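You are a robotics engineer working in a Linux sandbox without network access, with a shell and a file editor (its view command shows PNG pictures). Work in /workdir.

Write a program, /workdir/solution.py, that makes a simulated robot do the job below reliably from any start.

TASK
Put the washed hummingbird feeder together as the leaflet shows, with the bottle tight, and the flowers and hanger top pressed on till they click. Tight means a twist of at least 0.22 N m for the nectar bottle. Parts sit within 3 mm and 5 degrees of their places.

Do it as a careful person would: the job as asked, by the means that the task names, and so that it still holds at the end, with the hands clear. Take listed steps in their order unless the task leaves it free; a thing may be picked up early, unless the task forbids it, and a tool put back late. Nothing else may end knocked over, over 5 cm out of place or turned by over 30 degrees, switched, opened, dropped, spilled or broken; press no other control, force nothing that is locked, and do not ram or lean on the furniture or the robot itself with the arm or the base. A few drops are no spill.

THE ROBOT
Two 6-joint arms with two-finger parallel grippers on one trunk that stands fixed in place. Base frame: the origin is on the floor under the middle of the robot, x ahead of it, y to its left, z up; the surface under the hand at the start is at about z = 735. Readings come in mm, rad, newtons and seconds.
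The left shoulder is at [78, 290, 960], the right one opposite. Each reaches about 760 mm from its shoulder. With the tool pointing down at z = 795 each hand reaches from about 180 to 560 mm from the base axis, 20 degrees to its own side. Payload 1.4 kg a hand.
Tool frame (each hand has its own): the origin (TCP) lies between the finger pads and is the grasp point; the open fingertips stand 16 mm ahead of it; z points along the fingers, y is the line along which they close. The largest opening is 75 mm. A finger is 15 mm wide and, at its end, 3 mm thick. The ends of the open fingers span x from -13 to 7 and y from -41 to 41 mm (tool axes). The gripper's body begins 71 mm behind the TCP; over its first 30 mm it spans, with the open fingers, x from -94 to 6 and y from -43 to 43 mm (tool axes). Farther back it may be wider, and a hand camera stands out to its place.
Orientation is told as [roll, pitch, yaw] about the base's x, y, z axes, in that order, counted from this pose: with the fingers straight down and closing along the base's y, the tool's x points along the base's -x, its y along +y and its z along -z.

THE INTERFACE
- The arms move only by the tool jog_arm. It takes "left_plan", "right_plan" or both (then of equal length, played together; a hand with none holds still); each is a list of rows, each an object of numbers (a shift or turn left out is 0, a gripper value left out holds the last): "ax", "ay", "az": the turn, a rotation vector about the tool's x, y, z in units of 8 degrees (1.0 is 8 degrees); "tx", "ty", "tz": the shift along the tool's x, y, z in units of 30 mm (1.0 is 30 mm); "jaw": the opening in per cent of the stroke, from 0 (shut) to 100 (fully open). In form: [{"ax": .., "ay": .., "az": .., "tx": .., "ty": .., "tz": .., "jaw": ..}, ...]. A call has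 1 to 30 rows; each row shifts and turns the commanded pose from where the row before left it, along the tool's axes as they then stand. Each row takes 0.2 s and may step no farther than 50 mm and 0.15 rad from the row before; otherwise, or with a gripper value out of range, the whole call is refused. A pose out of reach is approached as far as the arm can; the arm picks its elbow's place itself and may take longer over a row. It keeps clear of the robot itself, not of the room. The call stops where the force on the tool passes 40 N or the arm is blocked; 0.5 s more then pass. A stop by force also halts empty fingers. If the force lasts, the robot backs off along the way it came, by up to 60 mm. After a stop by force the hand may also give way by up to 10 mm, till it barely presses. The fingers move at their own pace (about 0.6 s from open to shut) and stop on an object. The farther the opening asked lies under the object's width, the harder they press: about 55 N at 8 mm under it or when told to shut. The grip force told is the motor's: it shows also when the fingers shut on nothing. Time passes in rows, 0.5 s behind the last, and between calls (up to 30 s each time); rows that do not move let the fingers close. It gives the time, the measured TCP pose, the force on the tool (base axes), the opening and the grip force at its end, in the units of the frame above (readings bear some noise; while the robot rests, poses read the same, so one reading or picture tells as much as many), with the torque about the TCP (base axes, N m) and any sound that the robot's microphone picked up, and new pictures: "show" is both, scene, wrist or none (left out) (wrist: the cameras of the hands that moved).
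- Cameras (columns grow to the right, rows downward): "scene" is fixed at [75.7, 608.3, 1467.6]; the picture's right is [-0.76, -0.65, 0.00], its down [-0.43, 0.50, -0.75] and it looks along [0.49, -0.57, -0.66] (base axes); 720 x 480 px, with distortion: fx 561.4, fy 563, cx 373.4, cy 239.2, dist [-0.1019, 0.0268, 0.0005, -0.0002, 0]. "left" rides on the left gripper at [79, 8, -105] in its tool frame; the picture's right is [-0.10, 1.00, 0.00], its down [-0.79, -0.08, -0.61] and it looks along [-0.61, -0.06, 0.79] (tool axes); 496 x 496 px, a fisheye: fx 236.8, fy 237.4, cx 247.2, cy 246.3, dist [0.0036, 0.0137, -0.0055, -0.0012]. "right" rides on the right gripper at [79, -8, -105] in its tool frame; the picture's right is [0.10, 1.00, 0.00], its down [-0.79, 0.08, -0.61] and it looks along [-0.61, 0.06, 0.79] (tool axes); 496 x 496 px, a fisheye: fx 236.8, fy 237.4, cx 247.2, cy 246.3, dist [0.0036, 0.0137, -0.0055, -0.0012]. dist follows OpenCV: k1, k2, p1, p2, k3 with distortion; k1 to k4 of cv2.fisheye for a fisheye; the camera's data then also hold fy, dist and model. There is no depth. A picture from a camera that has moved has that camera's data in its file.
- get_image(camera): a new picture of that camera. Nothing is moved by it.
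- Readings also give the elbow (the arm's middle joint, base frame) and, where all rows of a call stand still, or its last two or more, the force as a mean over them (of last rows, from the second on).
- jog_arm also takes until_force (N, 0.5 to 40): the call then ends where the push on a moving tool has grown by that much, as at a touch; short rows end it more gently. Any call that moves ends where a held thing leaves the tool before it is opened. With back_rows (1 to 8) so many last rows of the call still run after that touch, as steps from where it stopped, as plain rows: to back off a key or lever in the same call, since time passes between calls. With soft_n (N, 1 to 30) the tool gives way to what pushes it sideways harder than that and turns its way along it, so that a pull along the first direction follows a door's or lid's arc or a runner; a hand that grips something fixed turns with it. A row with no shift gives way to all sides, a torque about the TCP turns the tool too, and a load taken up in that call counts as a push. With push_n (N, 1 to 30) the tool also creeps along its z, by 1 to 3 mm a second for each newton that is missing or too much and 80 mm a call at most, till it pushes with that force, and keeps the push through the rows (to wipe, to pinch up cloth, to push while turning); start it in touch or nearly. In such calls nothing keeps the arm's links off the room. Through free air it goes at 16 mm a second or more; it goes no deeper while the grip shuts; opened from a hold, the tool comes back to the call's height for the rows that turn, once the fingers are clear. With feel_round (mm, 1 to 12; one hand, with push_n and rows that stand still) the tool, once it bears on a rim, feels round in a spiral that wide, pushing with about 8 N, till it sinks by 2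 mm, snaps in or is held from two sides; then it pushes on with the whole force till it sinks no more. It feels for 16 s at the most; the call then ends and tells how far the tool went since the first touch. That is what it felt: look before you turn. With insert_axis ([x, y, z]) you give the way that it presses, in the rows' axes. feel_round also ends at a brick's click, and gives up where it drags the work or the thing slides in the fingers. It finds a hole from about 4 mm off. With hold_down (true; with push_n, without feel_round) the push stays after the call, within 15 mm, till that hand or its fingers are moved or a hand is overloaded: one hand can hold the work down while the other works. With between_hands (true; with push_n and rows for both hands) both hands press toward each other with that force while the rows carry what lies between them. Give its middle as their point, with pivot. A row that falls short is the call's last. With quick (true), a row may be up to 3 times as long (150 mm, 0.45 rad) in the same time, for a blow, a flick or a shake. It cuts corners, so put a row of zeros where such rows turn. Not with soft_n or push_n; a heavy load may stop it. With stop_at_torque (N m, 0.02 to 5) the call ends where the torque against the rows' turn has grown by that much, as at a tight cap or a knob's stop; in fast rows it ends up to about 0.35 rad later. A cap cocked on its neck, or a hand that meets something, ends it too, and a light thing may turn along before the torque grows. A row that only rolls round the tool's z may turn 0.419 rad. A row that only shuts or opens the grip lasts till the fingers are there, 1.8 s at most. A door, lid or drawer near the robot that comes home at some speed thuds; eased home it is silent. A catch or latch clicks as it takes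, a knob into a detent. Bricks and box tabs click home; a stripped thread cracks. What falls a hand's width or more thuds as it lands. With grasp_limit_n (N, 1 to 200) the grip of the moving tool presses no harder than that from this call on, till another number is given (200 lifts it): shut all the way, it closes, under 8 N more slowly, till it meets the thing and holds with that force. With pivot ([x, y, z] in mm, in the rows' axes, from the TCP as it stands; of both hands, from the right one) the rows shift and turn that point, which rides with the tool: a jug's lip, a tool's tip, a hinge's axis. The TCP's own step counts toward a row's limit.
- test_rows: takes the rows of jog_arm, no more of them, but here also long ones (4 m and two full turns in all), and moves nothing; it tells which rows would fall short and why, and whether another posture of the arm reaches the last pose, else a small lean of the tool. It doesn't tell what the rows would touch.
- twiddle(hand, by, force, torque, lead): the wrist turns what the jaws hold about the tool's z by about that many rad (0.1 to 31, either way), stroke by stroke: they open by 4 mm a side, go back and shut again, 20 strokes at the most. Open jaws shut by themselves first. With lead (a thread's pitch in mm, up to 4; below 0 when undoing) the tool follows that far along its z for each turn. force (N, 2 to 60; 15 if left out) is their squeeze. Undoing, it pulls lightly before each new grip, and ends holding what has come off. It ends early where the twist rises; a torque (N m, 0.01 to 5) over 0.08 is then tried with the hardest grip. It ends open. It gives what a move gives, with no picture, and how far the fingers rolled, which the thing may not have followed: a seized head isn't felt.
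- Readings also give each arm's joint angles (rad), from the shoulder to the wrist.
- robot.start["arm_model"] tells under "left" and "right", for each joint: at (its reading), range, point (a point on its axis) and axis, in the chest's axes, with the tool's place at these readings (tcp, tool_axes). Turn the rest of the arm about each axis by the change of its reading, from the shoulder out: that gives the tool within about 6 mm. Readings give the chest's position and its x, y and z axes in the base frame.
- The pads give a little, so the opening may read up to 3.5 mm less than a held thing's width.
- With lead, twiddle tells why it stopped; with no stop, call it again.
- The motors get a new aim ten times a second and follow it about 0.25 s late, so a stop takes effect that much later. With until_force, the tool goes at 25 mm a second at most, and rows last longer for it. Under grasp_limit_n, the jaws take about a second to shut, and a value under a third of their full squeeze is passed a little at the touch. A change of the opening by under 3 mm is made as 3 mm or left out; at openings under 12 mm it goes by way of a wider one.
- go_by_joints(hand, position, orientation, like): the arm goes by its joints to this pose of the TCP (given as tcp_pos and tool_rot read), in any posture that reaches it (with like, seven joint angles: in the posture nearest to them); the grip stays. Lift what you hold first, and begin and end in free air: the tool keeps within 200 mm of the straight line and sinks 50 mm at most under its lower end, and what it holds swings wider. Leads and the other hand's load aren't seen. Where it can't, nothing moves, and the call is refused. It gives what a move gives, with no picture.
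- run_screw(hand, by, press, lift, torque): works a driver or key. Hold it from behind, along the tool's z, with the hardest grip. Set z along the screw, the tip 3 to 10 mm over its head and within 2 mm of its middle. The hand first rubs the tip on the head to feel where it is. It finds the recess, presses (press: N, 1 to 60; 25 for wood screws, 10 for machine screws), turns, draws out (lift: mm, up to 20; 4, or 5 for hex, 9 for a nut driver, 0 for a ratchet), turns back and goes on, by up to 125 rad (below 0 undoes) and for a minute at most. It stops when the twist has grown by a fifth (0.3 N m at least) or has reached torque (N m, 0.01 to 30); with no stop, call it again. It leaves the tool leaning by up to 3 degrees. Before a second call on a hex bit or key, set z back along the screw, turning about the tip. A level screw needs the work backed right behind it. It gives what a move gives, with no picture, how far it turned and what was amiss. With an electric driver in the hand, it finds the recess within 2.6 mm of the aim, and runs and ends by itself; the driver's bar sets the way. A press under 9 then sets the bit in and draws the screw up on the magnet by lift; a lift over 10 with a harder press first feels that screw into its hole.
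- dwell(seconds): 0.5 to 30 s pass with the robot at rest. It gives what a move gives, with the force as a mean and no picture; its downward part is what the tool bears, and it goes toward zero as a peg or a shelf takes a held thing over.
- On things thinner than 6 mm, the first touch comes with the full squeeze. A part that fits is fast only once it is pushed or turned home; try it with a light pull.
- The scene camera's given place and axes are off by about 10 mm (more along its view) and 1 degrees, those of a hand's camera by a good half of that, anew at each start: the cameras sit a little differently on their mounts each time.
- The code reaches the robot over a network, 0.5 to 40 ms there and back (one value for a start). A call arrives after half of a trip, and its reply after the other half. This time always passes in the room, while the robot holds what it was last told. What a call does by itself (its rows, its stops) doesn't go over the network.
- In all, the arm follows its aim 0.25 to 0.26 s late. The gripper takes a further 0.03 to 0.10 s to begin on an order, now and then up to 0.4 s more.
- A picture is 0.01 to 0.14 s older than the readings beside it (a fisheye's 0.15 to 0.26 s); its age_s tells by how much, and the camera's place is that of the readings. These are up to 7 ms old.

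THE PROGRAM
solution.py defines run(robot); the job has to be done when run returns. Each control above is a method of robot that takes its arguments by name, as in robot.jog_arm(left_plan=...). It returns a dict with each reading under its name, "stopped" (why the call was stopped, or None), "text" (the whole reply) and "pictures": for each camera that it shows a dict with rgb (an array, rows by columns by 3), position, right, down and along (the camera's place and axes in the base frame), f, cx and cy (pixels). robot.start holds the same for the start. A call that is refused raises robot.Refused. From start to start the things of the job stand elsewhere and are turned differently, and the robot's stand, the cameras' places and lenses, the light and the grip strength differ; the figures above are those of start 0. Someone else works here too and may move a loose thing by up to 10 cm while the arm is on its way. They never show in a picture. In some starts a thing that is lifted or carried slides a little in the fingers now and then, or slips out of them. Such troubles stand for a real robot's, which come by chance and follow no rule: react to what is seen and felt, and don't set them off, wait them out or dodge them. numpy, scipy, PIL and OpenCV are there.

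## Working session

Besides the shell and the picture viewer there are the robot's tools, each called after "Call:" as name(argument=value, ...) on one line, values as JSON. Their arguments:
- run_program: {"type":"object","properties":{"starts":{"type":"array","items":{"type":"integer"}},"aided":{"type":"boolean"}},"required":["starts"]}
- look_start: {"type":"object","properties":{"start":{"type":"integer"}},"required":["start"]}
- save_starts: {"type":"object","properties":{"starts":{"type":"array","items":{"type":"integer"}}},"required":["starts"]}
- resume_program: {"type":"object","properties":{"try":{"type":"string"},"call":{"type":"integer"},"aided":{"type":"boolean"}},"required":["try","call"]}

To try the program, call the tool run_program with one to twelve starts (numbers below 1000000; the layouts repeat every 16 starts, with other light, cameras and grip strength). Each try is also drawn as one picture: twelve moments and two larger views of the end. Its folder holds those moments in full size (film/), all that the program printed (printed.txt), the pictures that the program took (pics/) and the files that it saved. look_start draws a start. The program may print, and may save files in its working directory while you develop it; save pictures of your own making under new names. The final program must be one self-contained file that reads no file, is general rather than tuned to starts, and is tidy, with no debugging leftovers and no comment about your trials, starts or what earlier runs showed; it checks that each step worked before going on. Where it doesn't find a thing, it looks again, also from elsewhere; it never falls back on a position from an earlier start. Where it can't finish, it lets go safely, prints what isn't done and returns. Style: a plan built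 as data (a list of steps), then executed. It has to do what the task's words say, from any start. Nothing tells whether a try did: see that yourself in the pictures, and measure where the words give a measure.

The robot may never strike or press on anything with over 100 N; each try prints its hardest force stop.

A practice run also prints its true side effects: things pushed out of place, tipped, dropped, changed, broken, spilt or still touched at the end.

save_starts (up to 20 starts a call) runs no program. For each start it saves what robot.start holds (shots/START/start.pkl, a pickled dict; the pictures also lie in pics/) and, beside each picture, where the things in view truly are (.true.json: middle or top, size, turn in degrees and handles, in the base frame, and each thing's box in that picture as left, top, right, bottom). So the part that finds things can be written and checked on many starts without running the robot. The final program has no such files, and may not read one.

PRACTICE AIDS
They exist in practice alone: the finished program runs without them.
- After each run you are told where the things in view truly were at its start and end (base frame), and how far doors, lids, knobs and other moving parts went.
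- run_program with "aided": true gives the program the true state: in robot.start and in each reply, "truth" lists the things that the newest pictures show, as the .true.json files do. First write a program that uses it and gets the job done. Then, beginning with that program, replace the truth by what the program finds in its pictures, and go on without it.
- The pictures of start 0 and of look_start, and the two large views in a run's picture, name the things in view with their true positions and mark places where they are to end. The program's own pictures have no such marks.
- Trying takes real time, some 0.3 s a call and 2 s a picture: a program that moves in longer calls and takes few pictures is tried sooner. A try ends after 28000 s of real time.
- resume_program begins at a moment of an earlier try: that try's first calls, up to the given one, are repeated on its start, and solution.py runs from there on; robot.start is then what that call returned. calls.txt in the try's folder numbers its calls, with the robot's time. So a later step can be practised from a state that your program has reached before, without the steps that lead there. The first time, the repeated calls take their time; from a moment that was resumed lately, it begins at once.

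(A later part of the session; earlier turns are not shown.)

View /workdir/tmp/v.png

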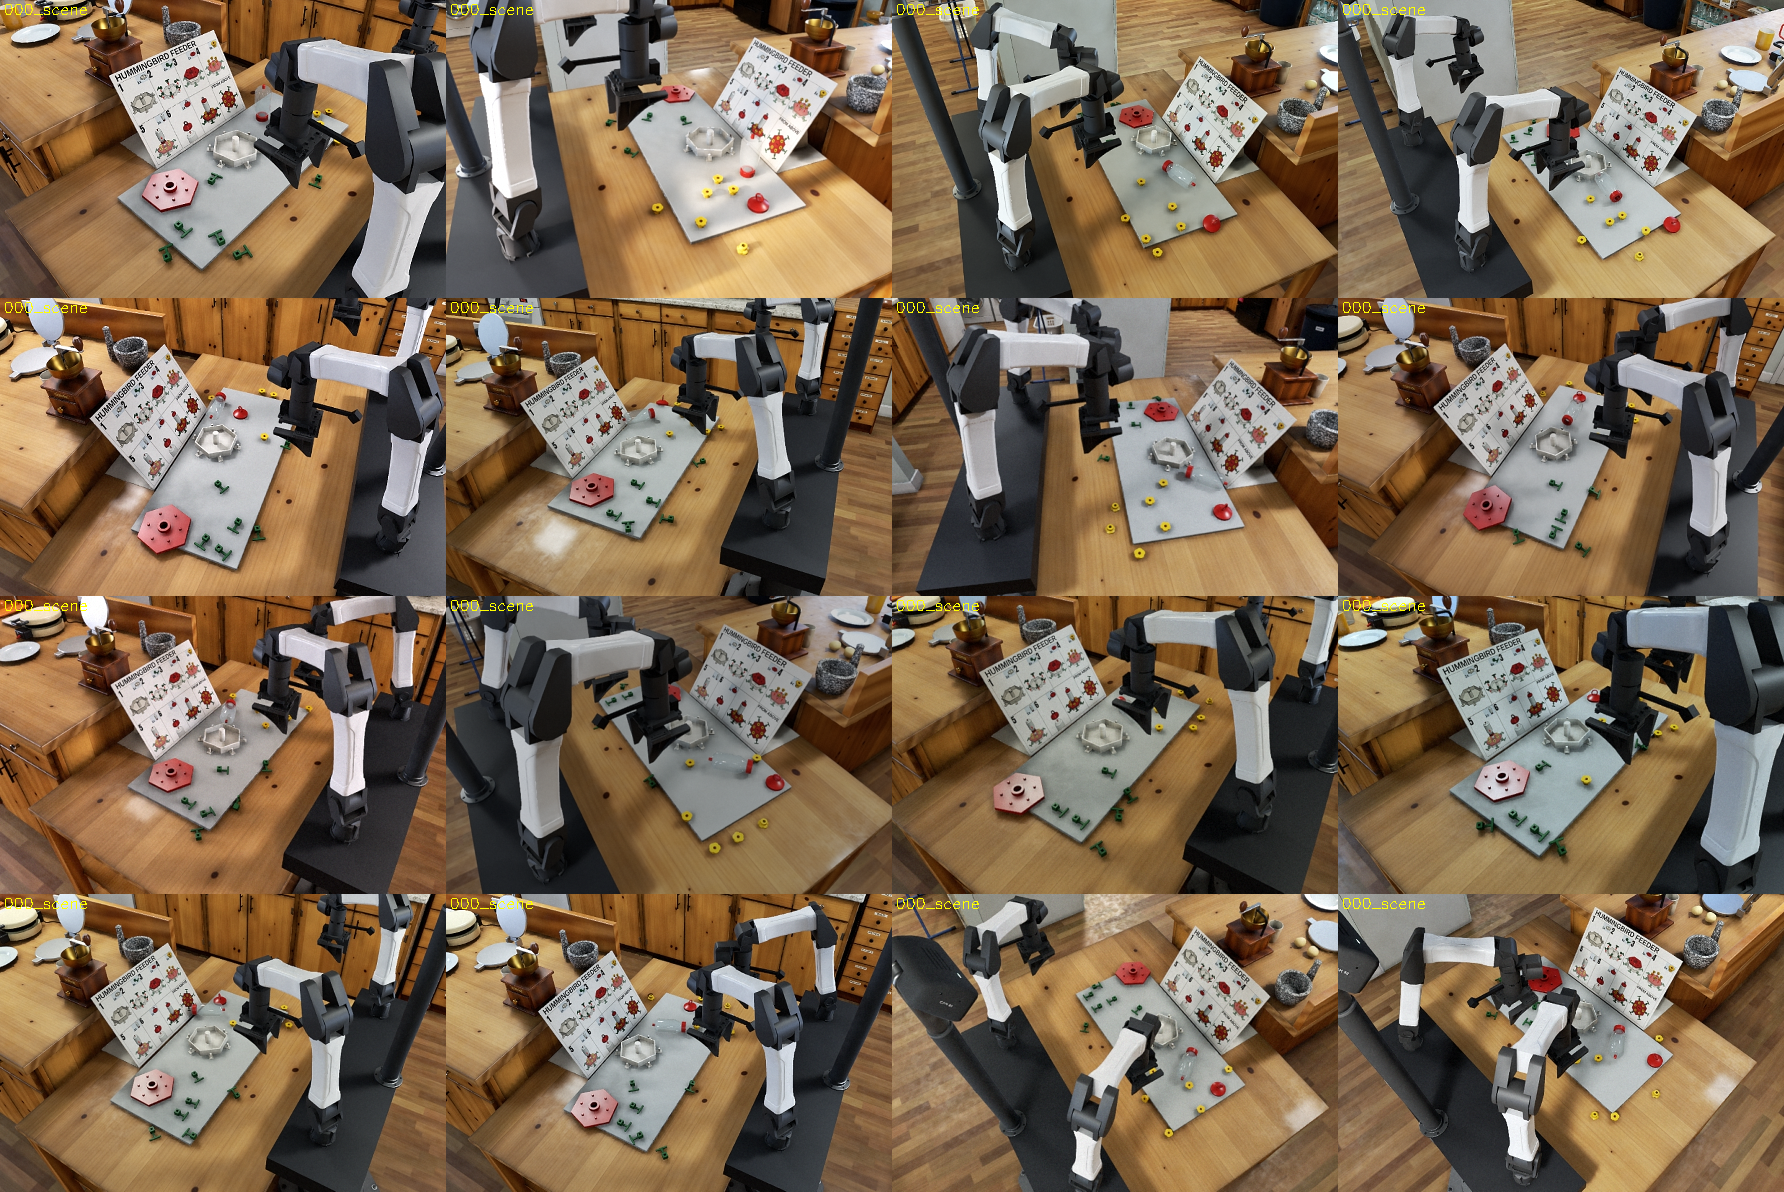

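```bash
cd /workdir && ls -la . dev dev/src tmp | head -150 && wc -l dev/src/*.py dev/*.py
```

```text
.:
total 44
drwxr-xr-x  8 agent agent 4096 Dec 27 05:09 .
drwxr-xr-x 22 root  root  4096 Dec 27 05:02 ..
drwxr-xr-x  4 agent agent 4096 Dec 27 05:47 dev
drwxr-xr-x  2 agent agent 4096 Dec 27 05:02 pics
drwxr-xr-x 31 agent agent 4096 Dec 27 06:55 runs
drwxr-xr-x 18 agent agent 4096 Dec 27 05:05 shots
-rw-r--r--  1 agent agent 1020 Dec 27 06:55 solution.py
drwxr-xr-x  3 agent agent 4096 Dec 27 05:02 start0
drwxr-xr-x  2 agent agent 4096 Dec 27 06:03 tmp

dev:
total 44
drwxr-xr-x 4 agent agent 4096 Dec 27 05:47 .
drwxr-xr-x 8 agent agent 4096 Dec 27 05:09 ..
drwxr-xr-x 2 agent agent 4096 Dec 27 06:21 __pycache__
-rw-r--r-- 1 agent agent 4429 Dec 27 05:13 base.py
-rw-r--r-- 1 agent agent 2367 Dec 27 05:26 dbg.py
-rw-r--r-- 1 agent agent 1989 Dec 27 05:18 dimfit.py
-rw-r--r-- 1 agent agent 8086 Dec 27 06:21 lab.py
-rw-r--r-- 1 agent agent 1003 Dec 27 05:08 mont.py
drwxr-xr-x 3 agent agent 4096 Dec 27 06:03 src

dev/src:
total 56
drwxr-xr-x 3 agent agent 4096 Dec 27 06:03 .
drwxr-xr-x 4 agent agent 4096 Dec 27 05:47 ..
drwxr-xr-x 2 agent agent 4096 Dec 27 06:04 __pycache__
-rw-r--r-- 1 agent agent 6743 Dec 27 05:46 a_geom.py
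-rw-r--r-- 1 agent agent 2730 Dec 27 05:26 b_parts.py
-rw-r--r-- 1 agent agent 9812 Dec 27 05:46 c_vision.py
-rw-r--r-- 1 agent agent 7685 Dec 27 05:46 d_arm.py
-rw-r--r-- 1 agent agent 2920 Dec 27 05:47 e_world.py
-rw-r--r-- 1 agent agent 5940 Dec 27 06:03 f_plan.py

tmp:
total 21832
drwxr-xr-x 2 agent agent    4096 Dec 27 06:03 .
drwxr-xr-x 8 agent agent    4096 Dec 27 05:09 ..
-rw-r--r-- 1 agent agent    1194 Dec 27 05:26 cal1.py
-rw-r--r-- 1 agent agent    2137 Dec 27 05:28 cal2.py
-rw-r--r-- 1 agent agent    2245 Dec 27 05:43 cal3.py
-rw-r--r-- 1 agent agent    1888 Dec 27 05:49 cal4.py
-rw-r--r-- 1 agent agent   27456 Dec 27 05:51 cal5.pkl
-rw-r--r-- 1 agent agent    1760 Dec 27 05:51 cal5.py
-rw-r--r-- 1 agent agent    1433 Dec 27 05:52 cal6.py
-rw-r--r-- 1 agent agent  115581 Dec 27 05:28 cal_006_start14.pkl
-rw-r--r-- 1 agent agent  115491 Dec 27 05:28 cal_006_start9.pkl
-rw-r--r-- 1 agent agent     296 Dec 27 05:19 dims_feeder cover.pkl
-rw-r--r-- 1 agent agent     272 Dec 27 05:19 dims_feeding flower.pkl
-rw-r--r-- 1 agent agent     291 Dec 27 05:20 dims_hanger top.pkl
-rw-r--r-- 1 agent agent     320 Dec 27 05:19 dims_nectar bottle.pkl
-rw-r--r-- 1 agent agent     374 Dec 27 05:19 dims_nectar dish.pkl
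-rw-r--r-- 1 agent agent     318 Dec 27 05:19 dims_perch.pkl
-rw-r--r-- 1 agent agent    3431 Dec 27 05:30 fing.py
-rw-r--r-- 1 agent agent     871 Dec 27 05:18 fit1.py
-rw-r--r-- 1 agent agent    1243 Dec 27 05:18 fit2.py
-rw-r--r-- 1 agent agent  804493 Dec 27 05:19 fit_bottle.png
-rw-r--r-- 1 agent agent  967696 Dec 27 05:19 fit_cover.png
-rw-r--r-- 1 agent agent 1277052 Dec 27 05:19 fit_dish.png
-rw-r--r-- 1 agent agent  737699 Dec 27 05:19 fit_flower.png
-rw-r--r-- 1 agent agent  868167 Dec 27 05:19 fit_perch.png
-rw-r--r-- 1 agent agent  813025 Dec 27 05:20 fit_top.png
-rw-r--r-- 1 agent agent    1530 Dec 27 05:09 kin.py
-rw-r--r-- 1 agent agent     527 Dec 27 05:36 lay.py
-rw-r--r-- 1 agent agent 1388337 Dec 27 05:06 leaf.png
-rw-r--r-- 1 agent agent     362 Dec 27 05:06 leaf.py
-rw-r--r-- 1 agent agent 2255773 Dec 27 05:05 m0.png
-rw-r--r-- 1 agent agent 2329901 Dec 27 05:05 m1.png
-rw-r--r-- 1 agent agent 2284757 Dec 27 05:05 m2.png
-rw-r--r-- 1 agent agent 2371849 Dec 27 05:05 m3.png
-rw-r--r-- 1 agent agent    1316 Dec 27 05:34 mat.py
-rw-r--r-- 1 agent agent     760 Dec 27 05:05 mont.py
-rw-r--r-- 1 agent agent     451 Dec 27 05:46 t1.py
-rw-r--r-- 1 agent agent     944 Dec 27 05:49 t2.py
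-rw-r--r-- 1 agent agent    1288 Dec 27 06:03 t3.py
-rw-r--r-- 1 agent agent 3981108 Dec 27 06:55 v.png
-rw-r--r-- 1 agent agent 1884867 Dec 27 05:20 v2.png
  188 dev/src/a_geom.py
   54 dev/src/b_parts.py
  186 dev/src/c_vision.py
  178 dev/src/d_arm.py
   71 dev/src/e_world.py
  123 dev/src/f_plan.py
   85 dev/base.py
   40 dev/dbg.py
   32 dev/dimfit.py
  127 dev/lab.py
   17 dev/mont.py
 1101 total
```

```bash
cd /workdir && cat dev/src/a_geom.py dev/src/b_parts.py dev/src/c_vision.py
```

```text
import itertools
from collections import namedtuple
from functools import lru_cache

import cv2
import numpy as np
from scipy.optimize import least_squares
from scipy.spatial import ConvexHull
from scipy.spatial.transform import Rotation

# ---------------------------------------------------------------------------
# Frames (4 x 4 matrices, millimetres)
# ---------------------------------------------------------------------------

rad = np.radians
norm = np.linalg.norm
X, Y, Z = np.eye(3)


def frame(R=np.eye(3), p=(0, 0, 0)):
    T = np.zeros(np.broadcast_shapes(np.shape(R)[:-2], np.shape(p)[:-1]) + (4, 4))
    T[..., :3, :3], T[..., :3, 3], T[..., 3, 3] = R, p, 1
    return T


def shift(*p):
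    return frame(p=p[0] if len(p) == 1 else p)


def rot(v):
    return Rotation.from_rotvec(np.array(v, float)).as_matrix()


def turn(v):
    return frame(rot(v))


def rotvec(R):
    return Rotation.from_matrix(R[..., :3, :3]).as_rotvec()


def inv(T):
    back = np.swapaxes(T[..., :3, :3], -1, -2)
    return frame(back, -(back @ T[..., :3, 3:])[..., 0])


def apply(T, p):
    """Points moved by one frame, or by each of several."""
    return np.asarray(p, float) @ np.swapaxes(T[..., :3, :3], -1, -2) + (T[:3, 3] if T.ndim == 2 else T[:, None, :3, 3])


def unit(v):
    return v / np.maximum(norm(v, axis=-1, keepdims=True), 1e-12)


def angle(a, b):
    return np.degrees(np.arccos(np.clip(unit(a) @ unit(b), -1, 1)))


def swing(a, b):
    """The shortest rotation that takes direction a to direction b."""
    axis = np.cross(a, b)
    if norm(axis) < 1e-9:
        axis = np.cross(a, [0.6, 0.48, 0.64])
    return rot(unit(axis) * rad(angle(a, b)))


def nudge(T, d):
    """T shifted by d[:3] and turned about its own origin by d[3:]."""
    return frame(rot(d[3:]) @ T[:3, :3], T[:3, 3] + d[:3])


def gap(A, B):
    """The nudge that takes A to B."""
    return np.concatenate([B[..., :3, 3] - A[..., :3, 3], rotvec(B @ inv(A))], -1)


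def spread(mm, deg, R=None):
    """Covariance of a nudge, from its deviations along and about the axes R."""
    s = np.r_[np.broadcast_to(mm, 3), rad(np.broadcast_to(deg, 3))]
    B = np.kron(np.eye(2), np.eye(3) if R is None else R[:3, :3])
    return B @ np.diag(s ** 2) @ B.T


# ---------------------------------------------------------------------------
# Shapes: unions of convex solids, with the edges that show in a picture
# ---------------------------------------------------------------------------

WHITE, GREEN, YELLOW, RED, BLACK, CLEAR = range(6)


def ring(r, z, n=24, phase=0.0, at=(0, 0)):
    a = phase + np.arange(n) * 2 * np.pi / n
    return np.c_[at[0] + r * np.cos(a), at[1] + r * np.sin(a), np.full(n, z)]


def lathe(profile, n=24, phase=0.0, at=(0, 0)):
    return np.vstack([ring(r, z, n, phase, at) for r, z in profile])


def box(xs, ys, zs):
    return np.array(list(itertools.product(xs, ys, zs)), float)


def around(n, corners):
    return [apply(turn(Z * 2 * np.pi * k / n), corners) for k in range(n)]


class Solid:
    """A convex body: the hull of its corners."""

    def __init__(self, corners):
        self.corners = corners
        self.hull = ConvexHull(corners)
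        _, first = np.unique(self.hull.equations.round(4) + 0.0, axis=0, return_index=True)
        self.planes = self.hull.equations[first]
        self.middle = (corners.min(0) + corners.max(0)) / 2
        self.radius = norm(corners - self.middle, axis=1).max()

    def distance(self, p):
        """How far points lie outside (a lower bound); negative inside."""
        return (p @ self.planes[:, :3].T + self.planes[:, 3]).max(-1)

    def crossed(self, eye, p, grow):
        """Whether the sight lines from eye to the points pass through the body."""
        at_eye = self.planes[:, :3] @ eye + self.planes[:, 3] - grow
        rate = (p - eye) @ self.planes[:, :3].T
        t = -at_eye / np.where(abs(rate) < 1e-9, 1e-9, rate)
        entry = np.where(rate < 0, t, 0).max(1)
        return entry < np.minimum(np.where(rate >= 0, t, 1).min(1), 1)

    def edges(self):
        """(end, end, normal, normal) for each edge between two faces."""
        hull = self.hull
        for f, (corners, others) in enumerate(zip(hull.simplices, hull.neighbors)):
            for k, g in enumerate(others):
                n1, n2 = hull.equations[f, :3], hull.equations[g, :3]
                if f < g and n1 @ n2 < 0.9998:
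                    yield *self.corners[np.delete(corners, k)], n1, n2


EDGE = np.dtype([("p", float, 3), ("along", float, 3), ("n1", float, 3), ("n2", float, 3),
                 ("colour", int), ("sharp", bool), ("hole", bool)])


class Shape:
    """Solids as (corners, colour); holes as (outline, normal of the face that they open on)."""

    def __init__(self, solids, holes=(), step=2.0, seam=0.01):
        self.solids = [Solid(corners) for corners, _ in solids]
        self.colours = [colour for _, colour in solids]
        rows = []
        for solid, colour in zip(self.solids, self.colours):
            for a, b, n1, n2 in solid.edges():
                rows += [(p, unit(b - a), n1, n2, colour, n1 @ n2 < 0.6 and colour != BLACK, False) for p in self.dots(a, b, step)]
        edges = np.array(rows, EDGE)
        free = np.ones(len(edges), bool)
        for solid in self.solids:
            for n in (edges["n1"], edges["n2"]):
                free &= solid.distance(edges["p"] + 0.2 * n) > seam
        rows = []
        for outline, n in holes:
            for a, b in zip(outline, np.roll(outline, 1, 0)):
                outward = unit((a + b) / 2 - outline.mean(0))
                rows += [(p, unit(b - a), n, -outward, WHITE, True, True) for p in self.dots(a, b, step)]
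        self.edges = np.concatenate([edges[free], np.array(rows, EDGE)])
        self.corners = np.vstack([s.corners for s in self.solids])
        self.middle = (self.corners.min(0) + self.corners.max(0)) / 2
        self.radius = norm(self.corners - self.middle, axis=1).max()

    @staticmethod
    def dots(a, b, step):
        n = max(1, int(norm(b - a) / step))
        return [a + (b - a) * (k + 0.5) / n for k in range(n)]

    def hides(self, eye, p, grow=-0.15):
        """Which points the shape hides from the eye (all in the shape's frame)."""
        hidden = np.zeros(len(p), bool)
        rays = unit(p - eye)
        for solid, colour in zip(self.solids, self.colours):
            to = solid.middle - eye
            near = np.flatnonzero(~hidden & (to @ to - (rays @ to) ** 2 < (solid.radius + grow + 1) ** 2))
            if len(near) and colour != CLEAR:
                hidden[near] = solid.crossed(eye, p[near], grow)
        return hidden

    def distance(self, p):
        return np.min([s.distance(p) for s in self.solids], axis=0)
from a_geom import *  # dev

# The parts. Each has its origin at the middle of its underside, with z up as it is assembled.

HEX = 1 / np.cos(np.pi / 6)
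PEG_RADIUS, PEG_TOP, TAB_TOP, DISH_RIM, POST_TOP = 80.0, 19.0, 3.0, 25.0, 52.5
PIN_RADIUS, PIN_TOP, COVER_TOP, COLLAR_TOP = 47.1, 18.0, 10.0, 22.0
BOTTLE_SHOULDER, BOTTLE_TOP = 122.0, 134.0


def make_dish():
    inner, outer = 61.6, 65.1
    wall = np.array([[r, s * r * np.tan(np.pi / 6), z] for r in (inner, outer) for s in (-1, 1) for z in (0, DISH_RIM)])
    solids = [lathe([(inner * HEX, 0), (inner * HEX, 3)], 6, np.pi / 6),
              lathe([(10.9, 3), (10.9, POST_TOP - 1), (9.9, POST_TOP)])]
    solids += around(6, wall) + around(6, box((outer, 90), (-7.9, 7.9), (0, TAB_TOP)))
    solids += around(6, box((PEG_RADIUS - 2.8, PEG_RADIUS + 2.8), (-2.8, 2.8), (TAB_TOP, PEG_TOP)))
    return Shape([(s, WHITE) for s in solids], step=2.5)


def make_cover():
    solids = [lathe([(69 * HEX, 0), (69 * HEX, COVER_TOP - 1.1), (67.8 * HEX, COVER_TOP)], 6, np.pi / 6),
              lathe([(19.1, COVER_TOP), (19.1, COLLAR_TOP)], 32)]
    solids += around(6, lathe([(4, COVER_TOP), (4, PIN_TOP - 0.8), (3.2, PIN_TOP)], 16, at=(PIN_RADIUS, 0)))
    return Shape([(s, RED) for s in solids], [(ring(11.6, COLLAR_TOP), Z)], step=2.5)


def make_perch():
    bar = apply(shift(29.8, 0, 2.9) @ turn(X * np.pi / 2), lathe([(2.4, -19), (3.2, -18.2), (3.2, 18.2), (2.4, 19)], 16))
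    solids = [box((-7.9, 7.9), (-7.9, 7.9), (0, 15)), box((7.9, 29.8), (-2.7, 2.7), (0.2, 4.7)), bar]
    holes = [(ring(3.5 * 2 ** 0.5, z, 4, np.pi / 4), n) for z, n in ((15, Z), (0, -Z))]
    return Shape([(s, GREEN) for s in solids], holes, step=1.2)


def make_flower():
    solids = [lathe([(8.9, 0), (8.9, 11.8)])] + around(5, lathe([(8.3, 11.8), (8.3, 16.3)], 36, at=(6.25, 0)))
    return Shape([(s, YELLOW) for s in solids], [(ring(4.25, 0), -Z), (ring(4.4, 16.3), Z)], step=1.2)


def make_bottle():
    solids = [(lathe([(21, 0), (21, 15)], 32), RED),
              (lathe([(4.7, BOTTLE_SHOULDER), (4.7, BOTTLE_TOP - 1), (3.7, BOTTLE_TOP)], 16), RED),
              (lathe([(16, 15), (27, 36.5), (27, 112), (20.3, BOTTLE_SHOULDER)], 32), CLEAR)]
    return Shape(solids, [(ring(11.5, 0), -Z)])


def make_hanger():
    hoop = [apply(shift(0, 0, 29.6) @ turn(Y * k * np.pi / 6) @ shift(9.6, 0, 0), ring(2.2, 0, 12)) for k in range(13)]
    solids = [lathe([(27, 0), (27, 7.3), (17.6, 13.4), (5, 19)], 40)] + [np.vstack(pair) for pair in zip(hoop, hoop[1:])]
    return Shape([(s, RED) for s in solids], step=1.5, seam=0.12)


SHAPES = {"dish": make_dish(), "cover": make_cover(), "perch": make_perch(),
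          "flower": make_flower(), "bottle": make_bottle(), "hanger": make_hanger()}
from a_geom import *  # dev
# ---------------------------------------------------------------------------
# Pictures, and fitting a shape's edges to them
# ---------------------------------------------------------------------------

# Rows: brightness, and mixes of r, g, b that stand out on green, yellow and red plastic.
CHANNELS = np.array([[0.3, 0.5, 0.2], [-1, 1, 0], [-0.5, 1, -0.5], [1, -1, 0]], np.float32)

Fit = namedtuple("Fit", "pose cov score count")


def camera_pose(picture):
    axes = np.array([picture["right"], picture["down"], picture["along"]]).T
    return frame(rot(rotvec(axes)), picture["position"])


class View:
    """A picture and the pose of its camera (x right, y down, z ahead)."""

    def __init__(self, picture, pose):
        self.rgb = np.asarray(picture["rgb"])
        self.pose = pose
        self.focal = np.array([picture["f"], picture.get("fy", picture["f"])])
        self.centre = np.array([picture["cx"], picture["cy"]])
        self.dist = np.array(picture["dist"], float)
        self.fisheye = picture["model"] == "fisheye"
        self.screens = []  # (shape, pose, margin) of what stands in the way
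        smooth = cv2.GaussianBlur(self.rgb.astype(np.float32), (0, 0), 0.6) @ CHANNELS.T
        self.slopes = [cv2.Scharr(smooth, cv2.CV_32F, *d) / 32 for d in ((1, 0), (0, 1))]
        self.light = cv2.GaussianBlur(smooth[..., 0], (0, 0), 3) + 40

    def project(self, p):
        q = apply(inv(self.pose), p)
        r = np.maximum(norm(q[..., :2], axis=-1, keepdims=True), 1e-9)
        k = self.dist
        if self.fisheye:
            a = np.minimum(np.arctan2(r, q[..., 2:]), 1.5)
            bent = a * np.polyval([k[3], k[2], k[1], k[0], 1], a * a)
        else:
            a = np.minimum(r / np.maximum(q[..., 2:], 1e-6), 1.5)
            bent = a * np.polyval([k[4], k[1], k[0], 1], a * a)
        return q[..., :2] / r * bent * self.focal + self.centre

    def rays(self, uv):
        uv = np.asarray(uv, float).reshape(-1, 1, 2)
        K = np.array([[self.focal[0], 0, self.centre[0]], [0, self.focal[1], self.centre[1]], [0, 0, 1]])
        flat = (cv2.fisheye.undistortPoints if self.fisheye else cv2.undistortPoints)(uv, K, self.dist)
        return unit(np.c_[flat[:, 0], np.ones(len(uv))]) @ self.pose[:3, :3].T

    def on_level(self, uv, z):
        """Where the sight lines through pixels meet the height z."""
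        rays, eye = self.rays(uv), self.pose[:3, 3]
        return eye + rays * (z - eye[2]) / np.minimum(rays[:, 2:], -1e-3)

    def inside(self, uv):
        height, width = self.rgb.shape[:2]
        ok = (uv > 3).all(-1) & (uv[..., 0] < width - 4) & (uv[..., 1] < height - 4)
        return ok & (norm(uv - self.centre, axis=-1) < 258) if self.fisheye else ok

    def sees(self, p):
        ok = self.inside(self.project(p))
        for shape, pose, margin in self.screens:
            back = inv(pose)
            ok[ok] = ~shape.hides(apply(back, self.pose[:3, 3]), apply(back, p[ok]), margin)
        return ok

    def sample(self, image, uv):
        uv = uv.astype(np.float32)
        return cv2.remap(image, uv[..., 0], uv[..., 1], cv2.INTER_LINEAR, borderMode=cv2.BORDER_REPLICATE)


class Outline:
    """The edge points of a shape that a view shows, and how they move with the shape."""

    def __init__(self, view, shape, pose, most=400):
        eye = apply(inv(pose), view.pose[:3, 3])
        e = shape.edges
        sight = unit(eye - e["p"])
        c1, c2 = (sight * e["n1"]).sum(1), (sight * e["n2"]).sum(1)
        rim = (c1 > 0) != (c2 > 0)
        crease = e["sharp"] & (np.minimum(c1, c2) > 0.12)
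        index = np.flatnonzero(np.where(e["hole"], c1 > 0.2, rim | crease))
        index = index[view.sees(apply(pose, e["p"][index]))]
        index = index[~shape.hides(eye, e["p"][index])]
        if len(index) > most:
            index = index[np.linspace(0, len(index) - 1, most).astype(int)]
        e, c1, c2, rim = e[index], c1[index], c2[index], rim[index]
        self.view, self.index, self.edges, self.rim = view, index, e, rim & ~e["hole"]
        # "face" is the visible (else the upper) face; the picture normal points off it.
        up1, up2 = e["n1"] @ pose[2, :3], e["n2"] @ pose[2, :3]
        first = (e["hole"] | np.where(rim, c1 > 0, up1 > up2))[:, None]
        face, other = np.where(first, e["n1"], e["n2"]), np.where(first, e["n2"], e["n1"])
        off = unit(other - face * (other * face).sum(1, keepdims=True))
        outward = np.where(self.rim[:, None], face + other, off) @ pose[:3, :3].T
        self.lit = e["hole"] | (e["sharp"] & (e["colour"] == WHITE) & (face @ pose[2, :3] > 0.8))
        p = apply(pose, e["p"])
        self.uv = view.project(p)
        slope = np.stack([view.project(p + 0.01 * d) - self.uv for d in np.eye(3)], -1) / 0.01
        self.along = unit(np.einsum("nij,nj->ni", slope, e["along"] @ pose[:3, :3].T))
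        self.normal = self.along[:, ::-1] * [1, -1]
        self.normal *= np.where(np.einsum("ni,nij,nj->n", self.normal, slope, outward) < 0, -1, 1)[:, None]
        pull = np.einsum("ni,nij->nj", self.normal, slope)
        self.J = np.c_[pull, np.cross(p - pose[:3, 3], pull)]

    def evidence(self, offsets):
        """How much the picture looks like each edge, at offsets along its normal."""
        view, colour = self.view, self.edges["colour"]
        uv = self.uv[:, None] + offsets[None, :, None] * self.normal[:, None]
        gx, gy = (sum(view.sample(g, uv + d * self.along[:, None]) for d in (-1, 0, 1)) / 3 for g in view.slopes)
        across = gx * self.normal[:, :1, None] + gy * self.normal[:, 1:, None]
        lengthwise = gx * self.along[:, :1, None] + gy * self.along[:, 1:, None]
        light = view.sample(view.light, uv)
        bright = across[..., 0]
        bright = np.where(self.lit[:, None], -bright, abs(bright))
        bright = np.where((colour == BLACK)[:, None] & self.rim[:, None], across[..., 0], bright)
        bright = np.maximum(bright - 0.5 * abs(lengthwise[..., 0]), 0)
        rows, tinted = np.arange(len(colour)), np.isin(colour, (GREEN, YELLOW, RED))
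        channel = np.where(tinted, colour, 0)
        tint = -across[rows, :, channel] - 0.5 * abs(lengthwise[rows, :, channel])
        mixed = np.maximum(tint + 0.4 * bright, 0)
        strength = np.where((tinted & self.rim)[:, None], mixed, np.where(tinted[:, None], 0.7, 1) * bright)
        return strength / light


def find_peaks(strength, offsets):
    """Sub-pixel places and weights of the local maxima along each profile."""
    a, b, c = strength[:, :-2], strength[:, 1:-1], strength[:, 2:]
    peak = (b > a) & (b >= c)
    place = offsets[1:-1] + (offsets[1] - offsets[0]) * 0.5 * (a - c) / np.minimum(a - 2 * b + c, -1e-9) * peak
    return place, peak * b ** 2 / (b ** 2 + 0.02 ** 2) * (b / (b + 0.05) + 0.6) / 1.4


def fit_shape(views, shape, pose, cov, start=None, search=True):
    """The pose near (pose, cov) at which the shape's edges best match the views."""
    prior, weight = pose, np.linalg.inv(cov)
    pose = prior if start is None else start
    rng = np.random.default_rng(0)
    stages = ([2.5, 0.9] if search else []) + [None, None, None]
    for blur, stage in zip((2.0, 1.2, 1.5, 0.8, 0.6)[-len(stages):], stages):
        outlines = [o for o in (Outline(v, shape, pose) for v in views) if len(o.uv)]
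        if sum(len(o.uv) for o in outlines) < 12:
            return Fit(prior, cov, 0.0, 0)
        J = np.vstack([o.J for o in outlines])
        sigma = np.sqrt(np.einsum("ni,ij,nj->n", J, cov, J))
        reach = np.ceil(np.clip(stage * np.percentile(sigma, 80), 4, 32)) if stage else 4
        offsets = np.arange(-reach, reach + 0.1, 0.5)
        place, mass = find_peaks(np.vstack([o.evidence(offsets) for o in outlines]), offsets)
        away = gap(prior, pose)
        if stage:
            step = vote(J, mass, offsets[1:-1], cov * (stage / 2.5) ** 2, weight, away, blur, rng)
        else:
            step = np.zeros(6)
            for _ in range(4):
                miss = place - (J @ step)[:, None]
                like = mass * np.exp(-0.5 * (miss / blur) ** 2)
                best = like.argmax(1)[:, None]
                w, target = (np.take_along_axis(a, best, 1)[:, 0] for a in (like, place))
                info = (J.T * w) @ J / EDGE_NOISE ** 2 + weight
                step = np.linalg.solve(info, (J.T * w) @ target / EDGE_NOISE ** 2 - weight @ away)
        pose = nudge(pose, step)
    return Fit(pose, np.linalg.inv(info), float(w.mean()), len(w))


EDGE_NOISE = 0.7  # px; neighbouring edge points err together


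def vote(J, mass, offsets, cov, weight, away, blur, rng, tries=1500):
    """Random search for the nudge that lays most edge points on picture edges."""
    keep = np.linspace(0, len(J) - 1, min(len(J), 200)).astype(int)
    J, mass = J[keep].astype(np.float32), mass[keep]
    middle, rows = np.zeros(6), np.arange(len(J))
    for width in (2.0 * blur, 1.5 * blur, 1.2 * blur, blur, 0.8 * blur):
        field = np.zeros(mass.shape, np.float32)
        for k in range(-int(5 * width), int(5 * width) + 1):
            lo, hi = max(k, 0), mass.shape[1] + min(k, 0)
            if hi > lo:
                field[:, lo:hi] = np.maximum(field[:, lo:hi], mass[:, lo - k:hi - k] * np.exp(-0.125 * (k / width) ** 2))
        field[:, [0, -1]] = 0
        steps = np.vstack([middle, rng.multivariate_normal(middle, cov, tries, method="eigh")])
        cells = np.clip(np.rint((steps.astype(np.float32) @ J.T - offsets[0]) * 2), 0, len(offsets) - 1).astype(int)
        total = steps + away
        score = field[rows, cells].mean(1) - 0.004 * ((total @ weight) * total).sum(1)
        best = steps[np.argsort(-score)[:30]]
        middle = best[0]
        cov = (best - middle).T @ (best - middle) / len(best) * 0.7 + cov * 0.03
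    return middle
```

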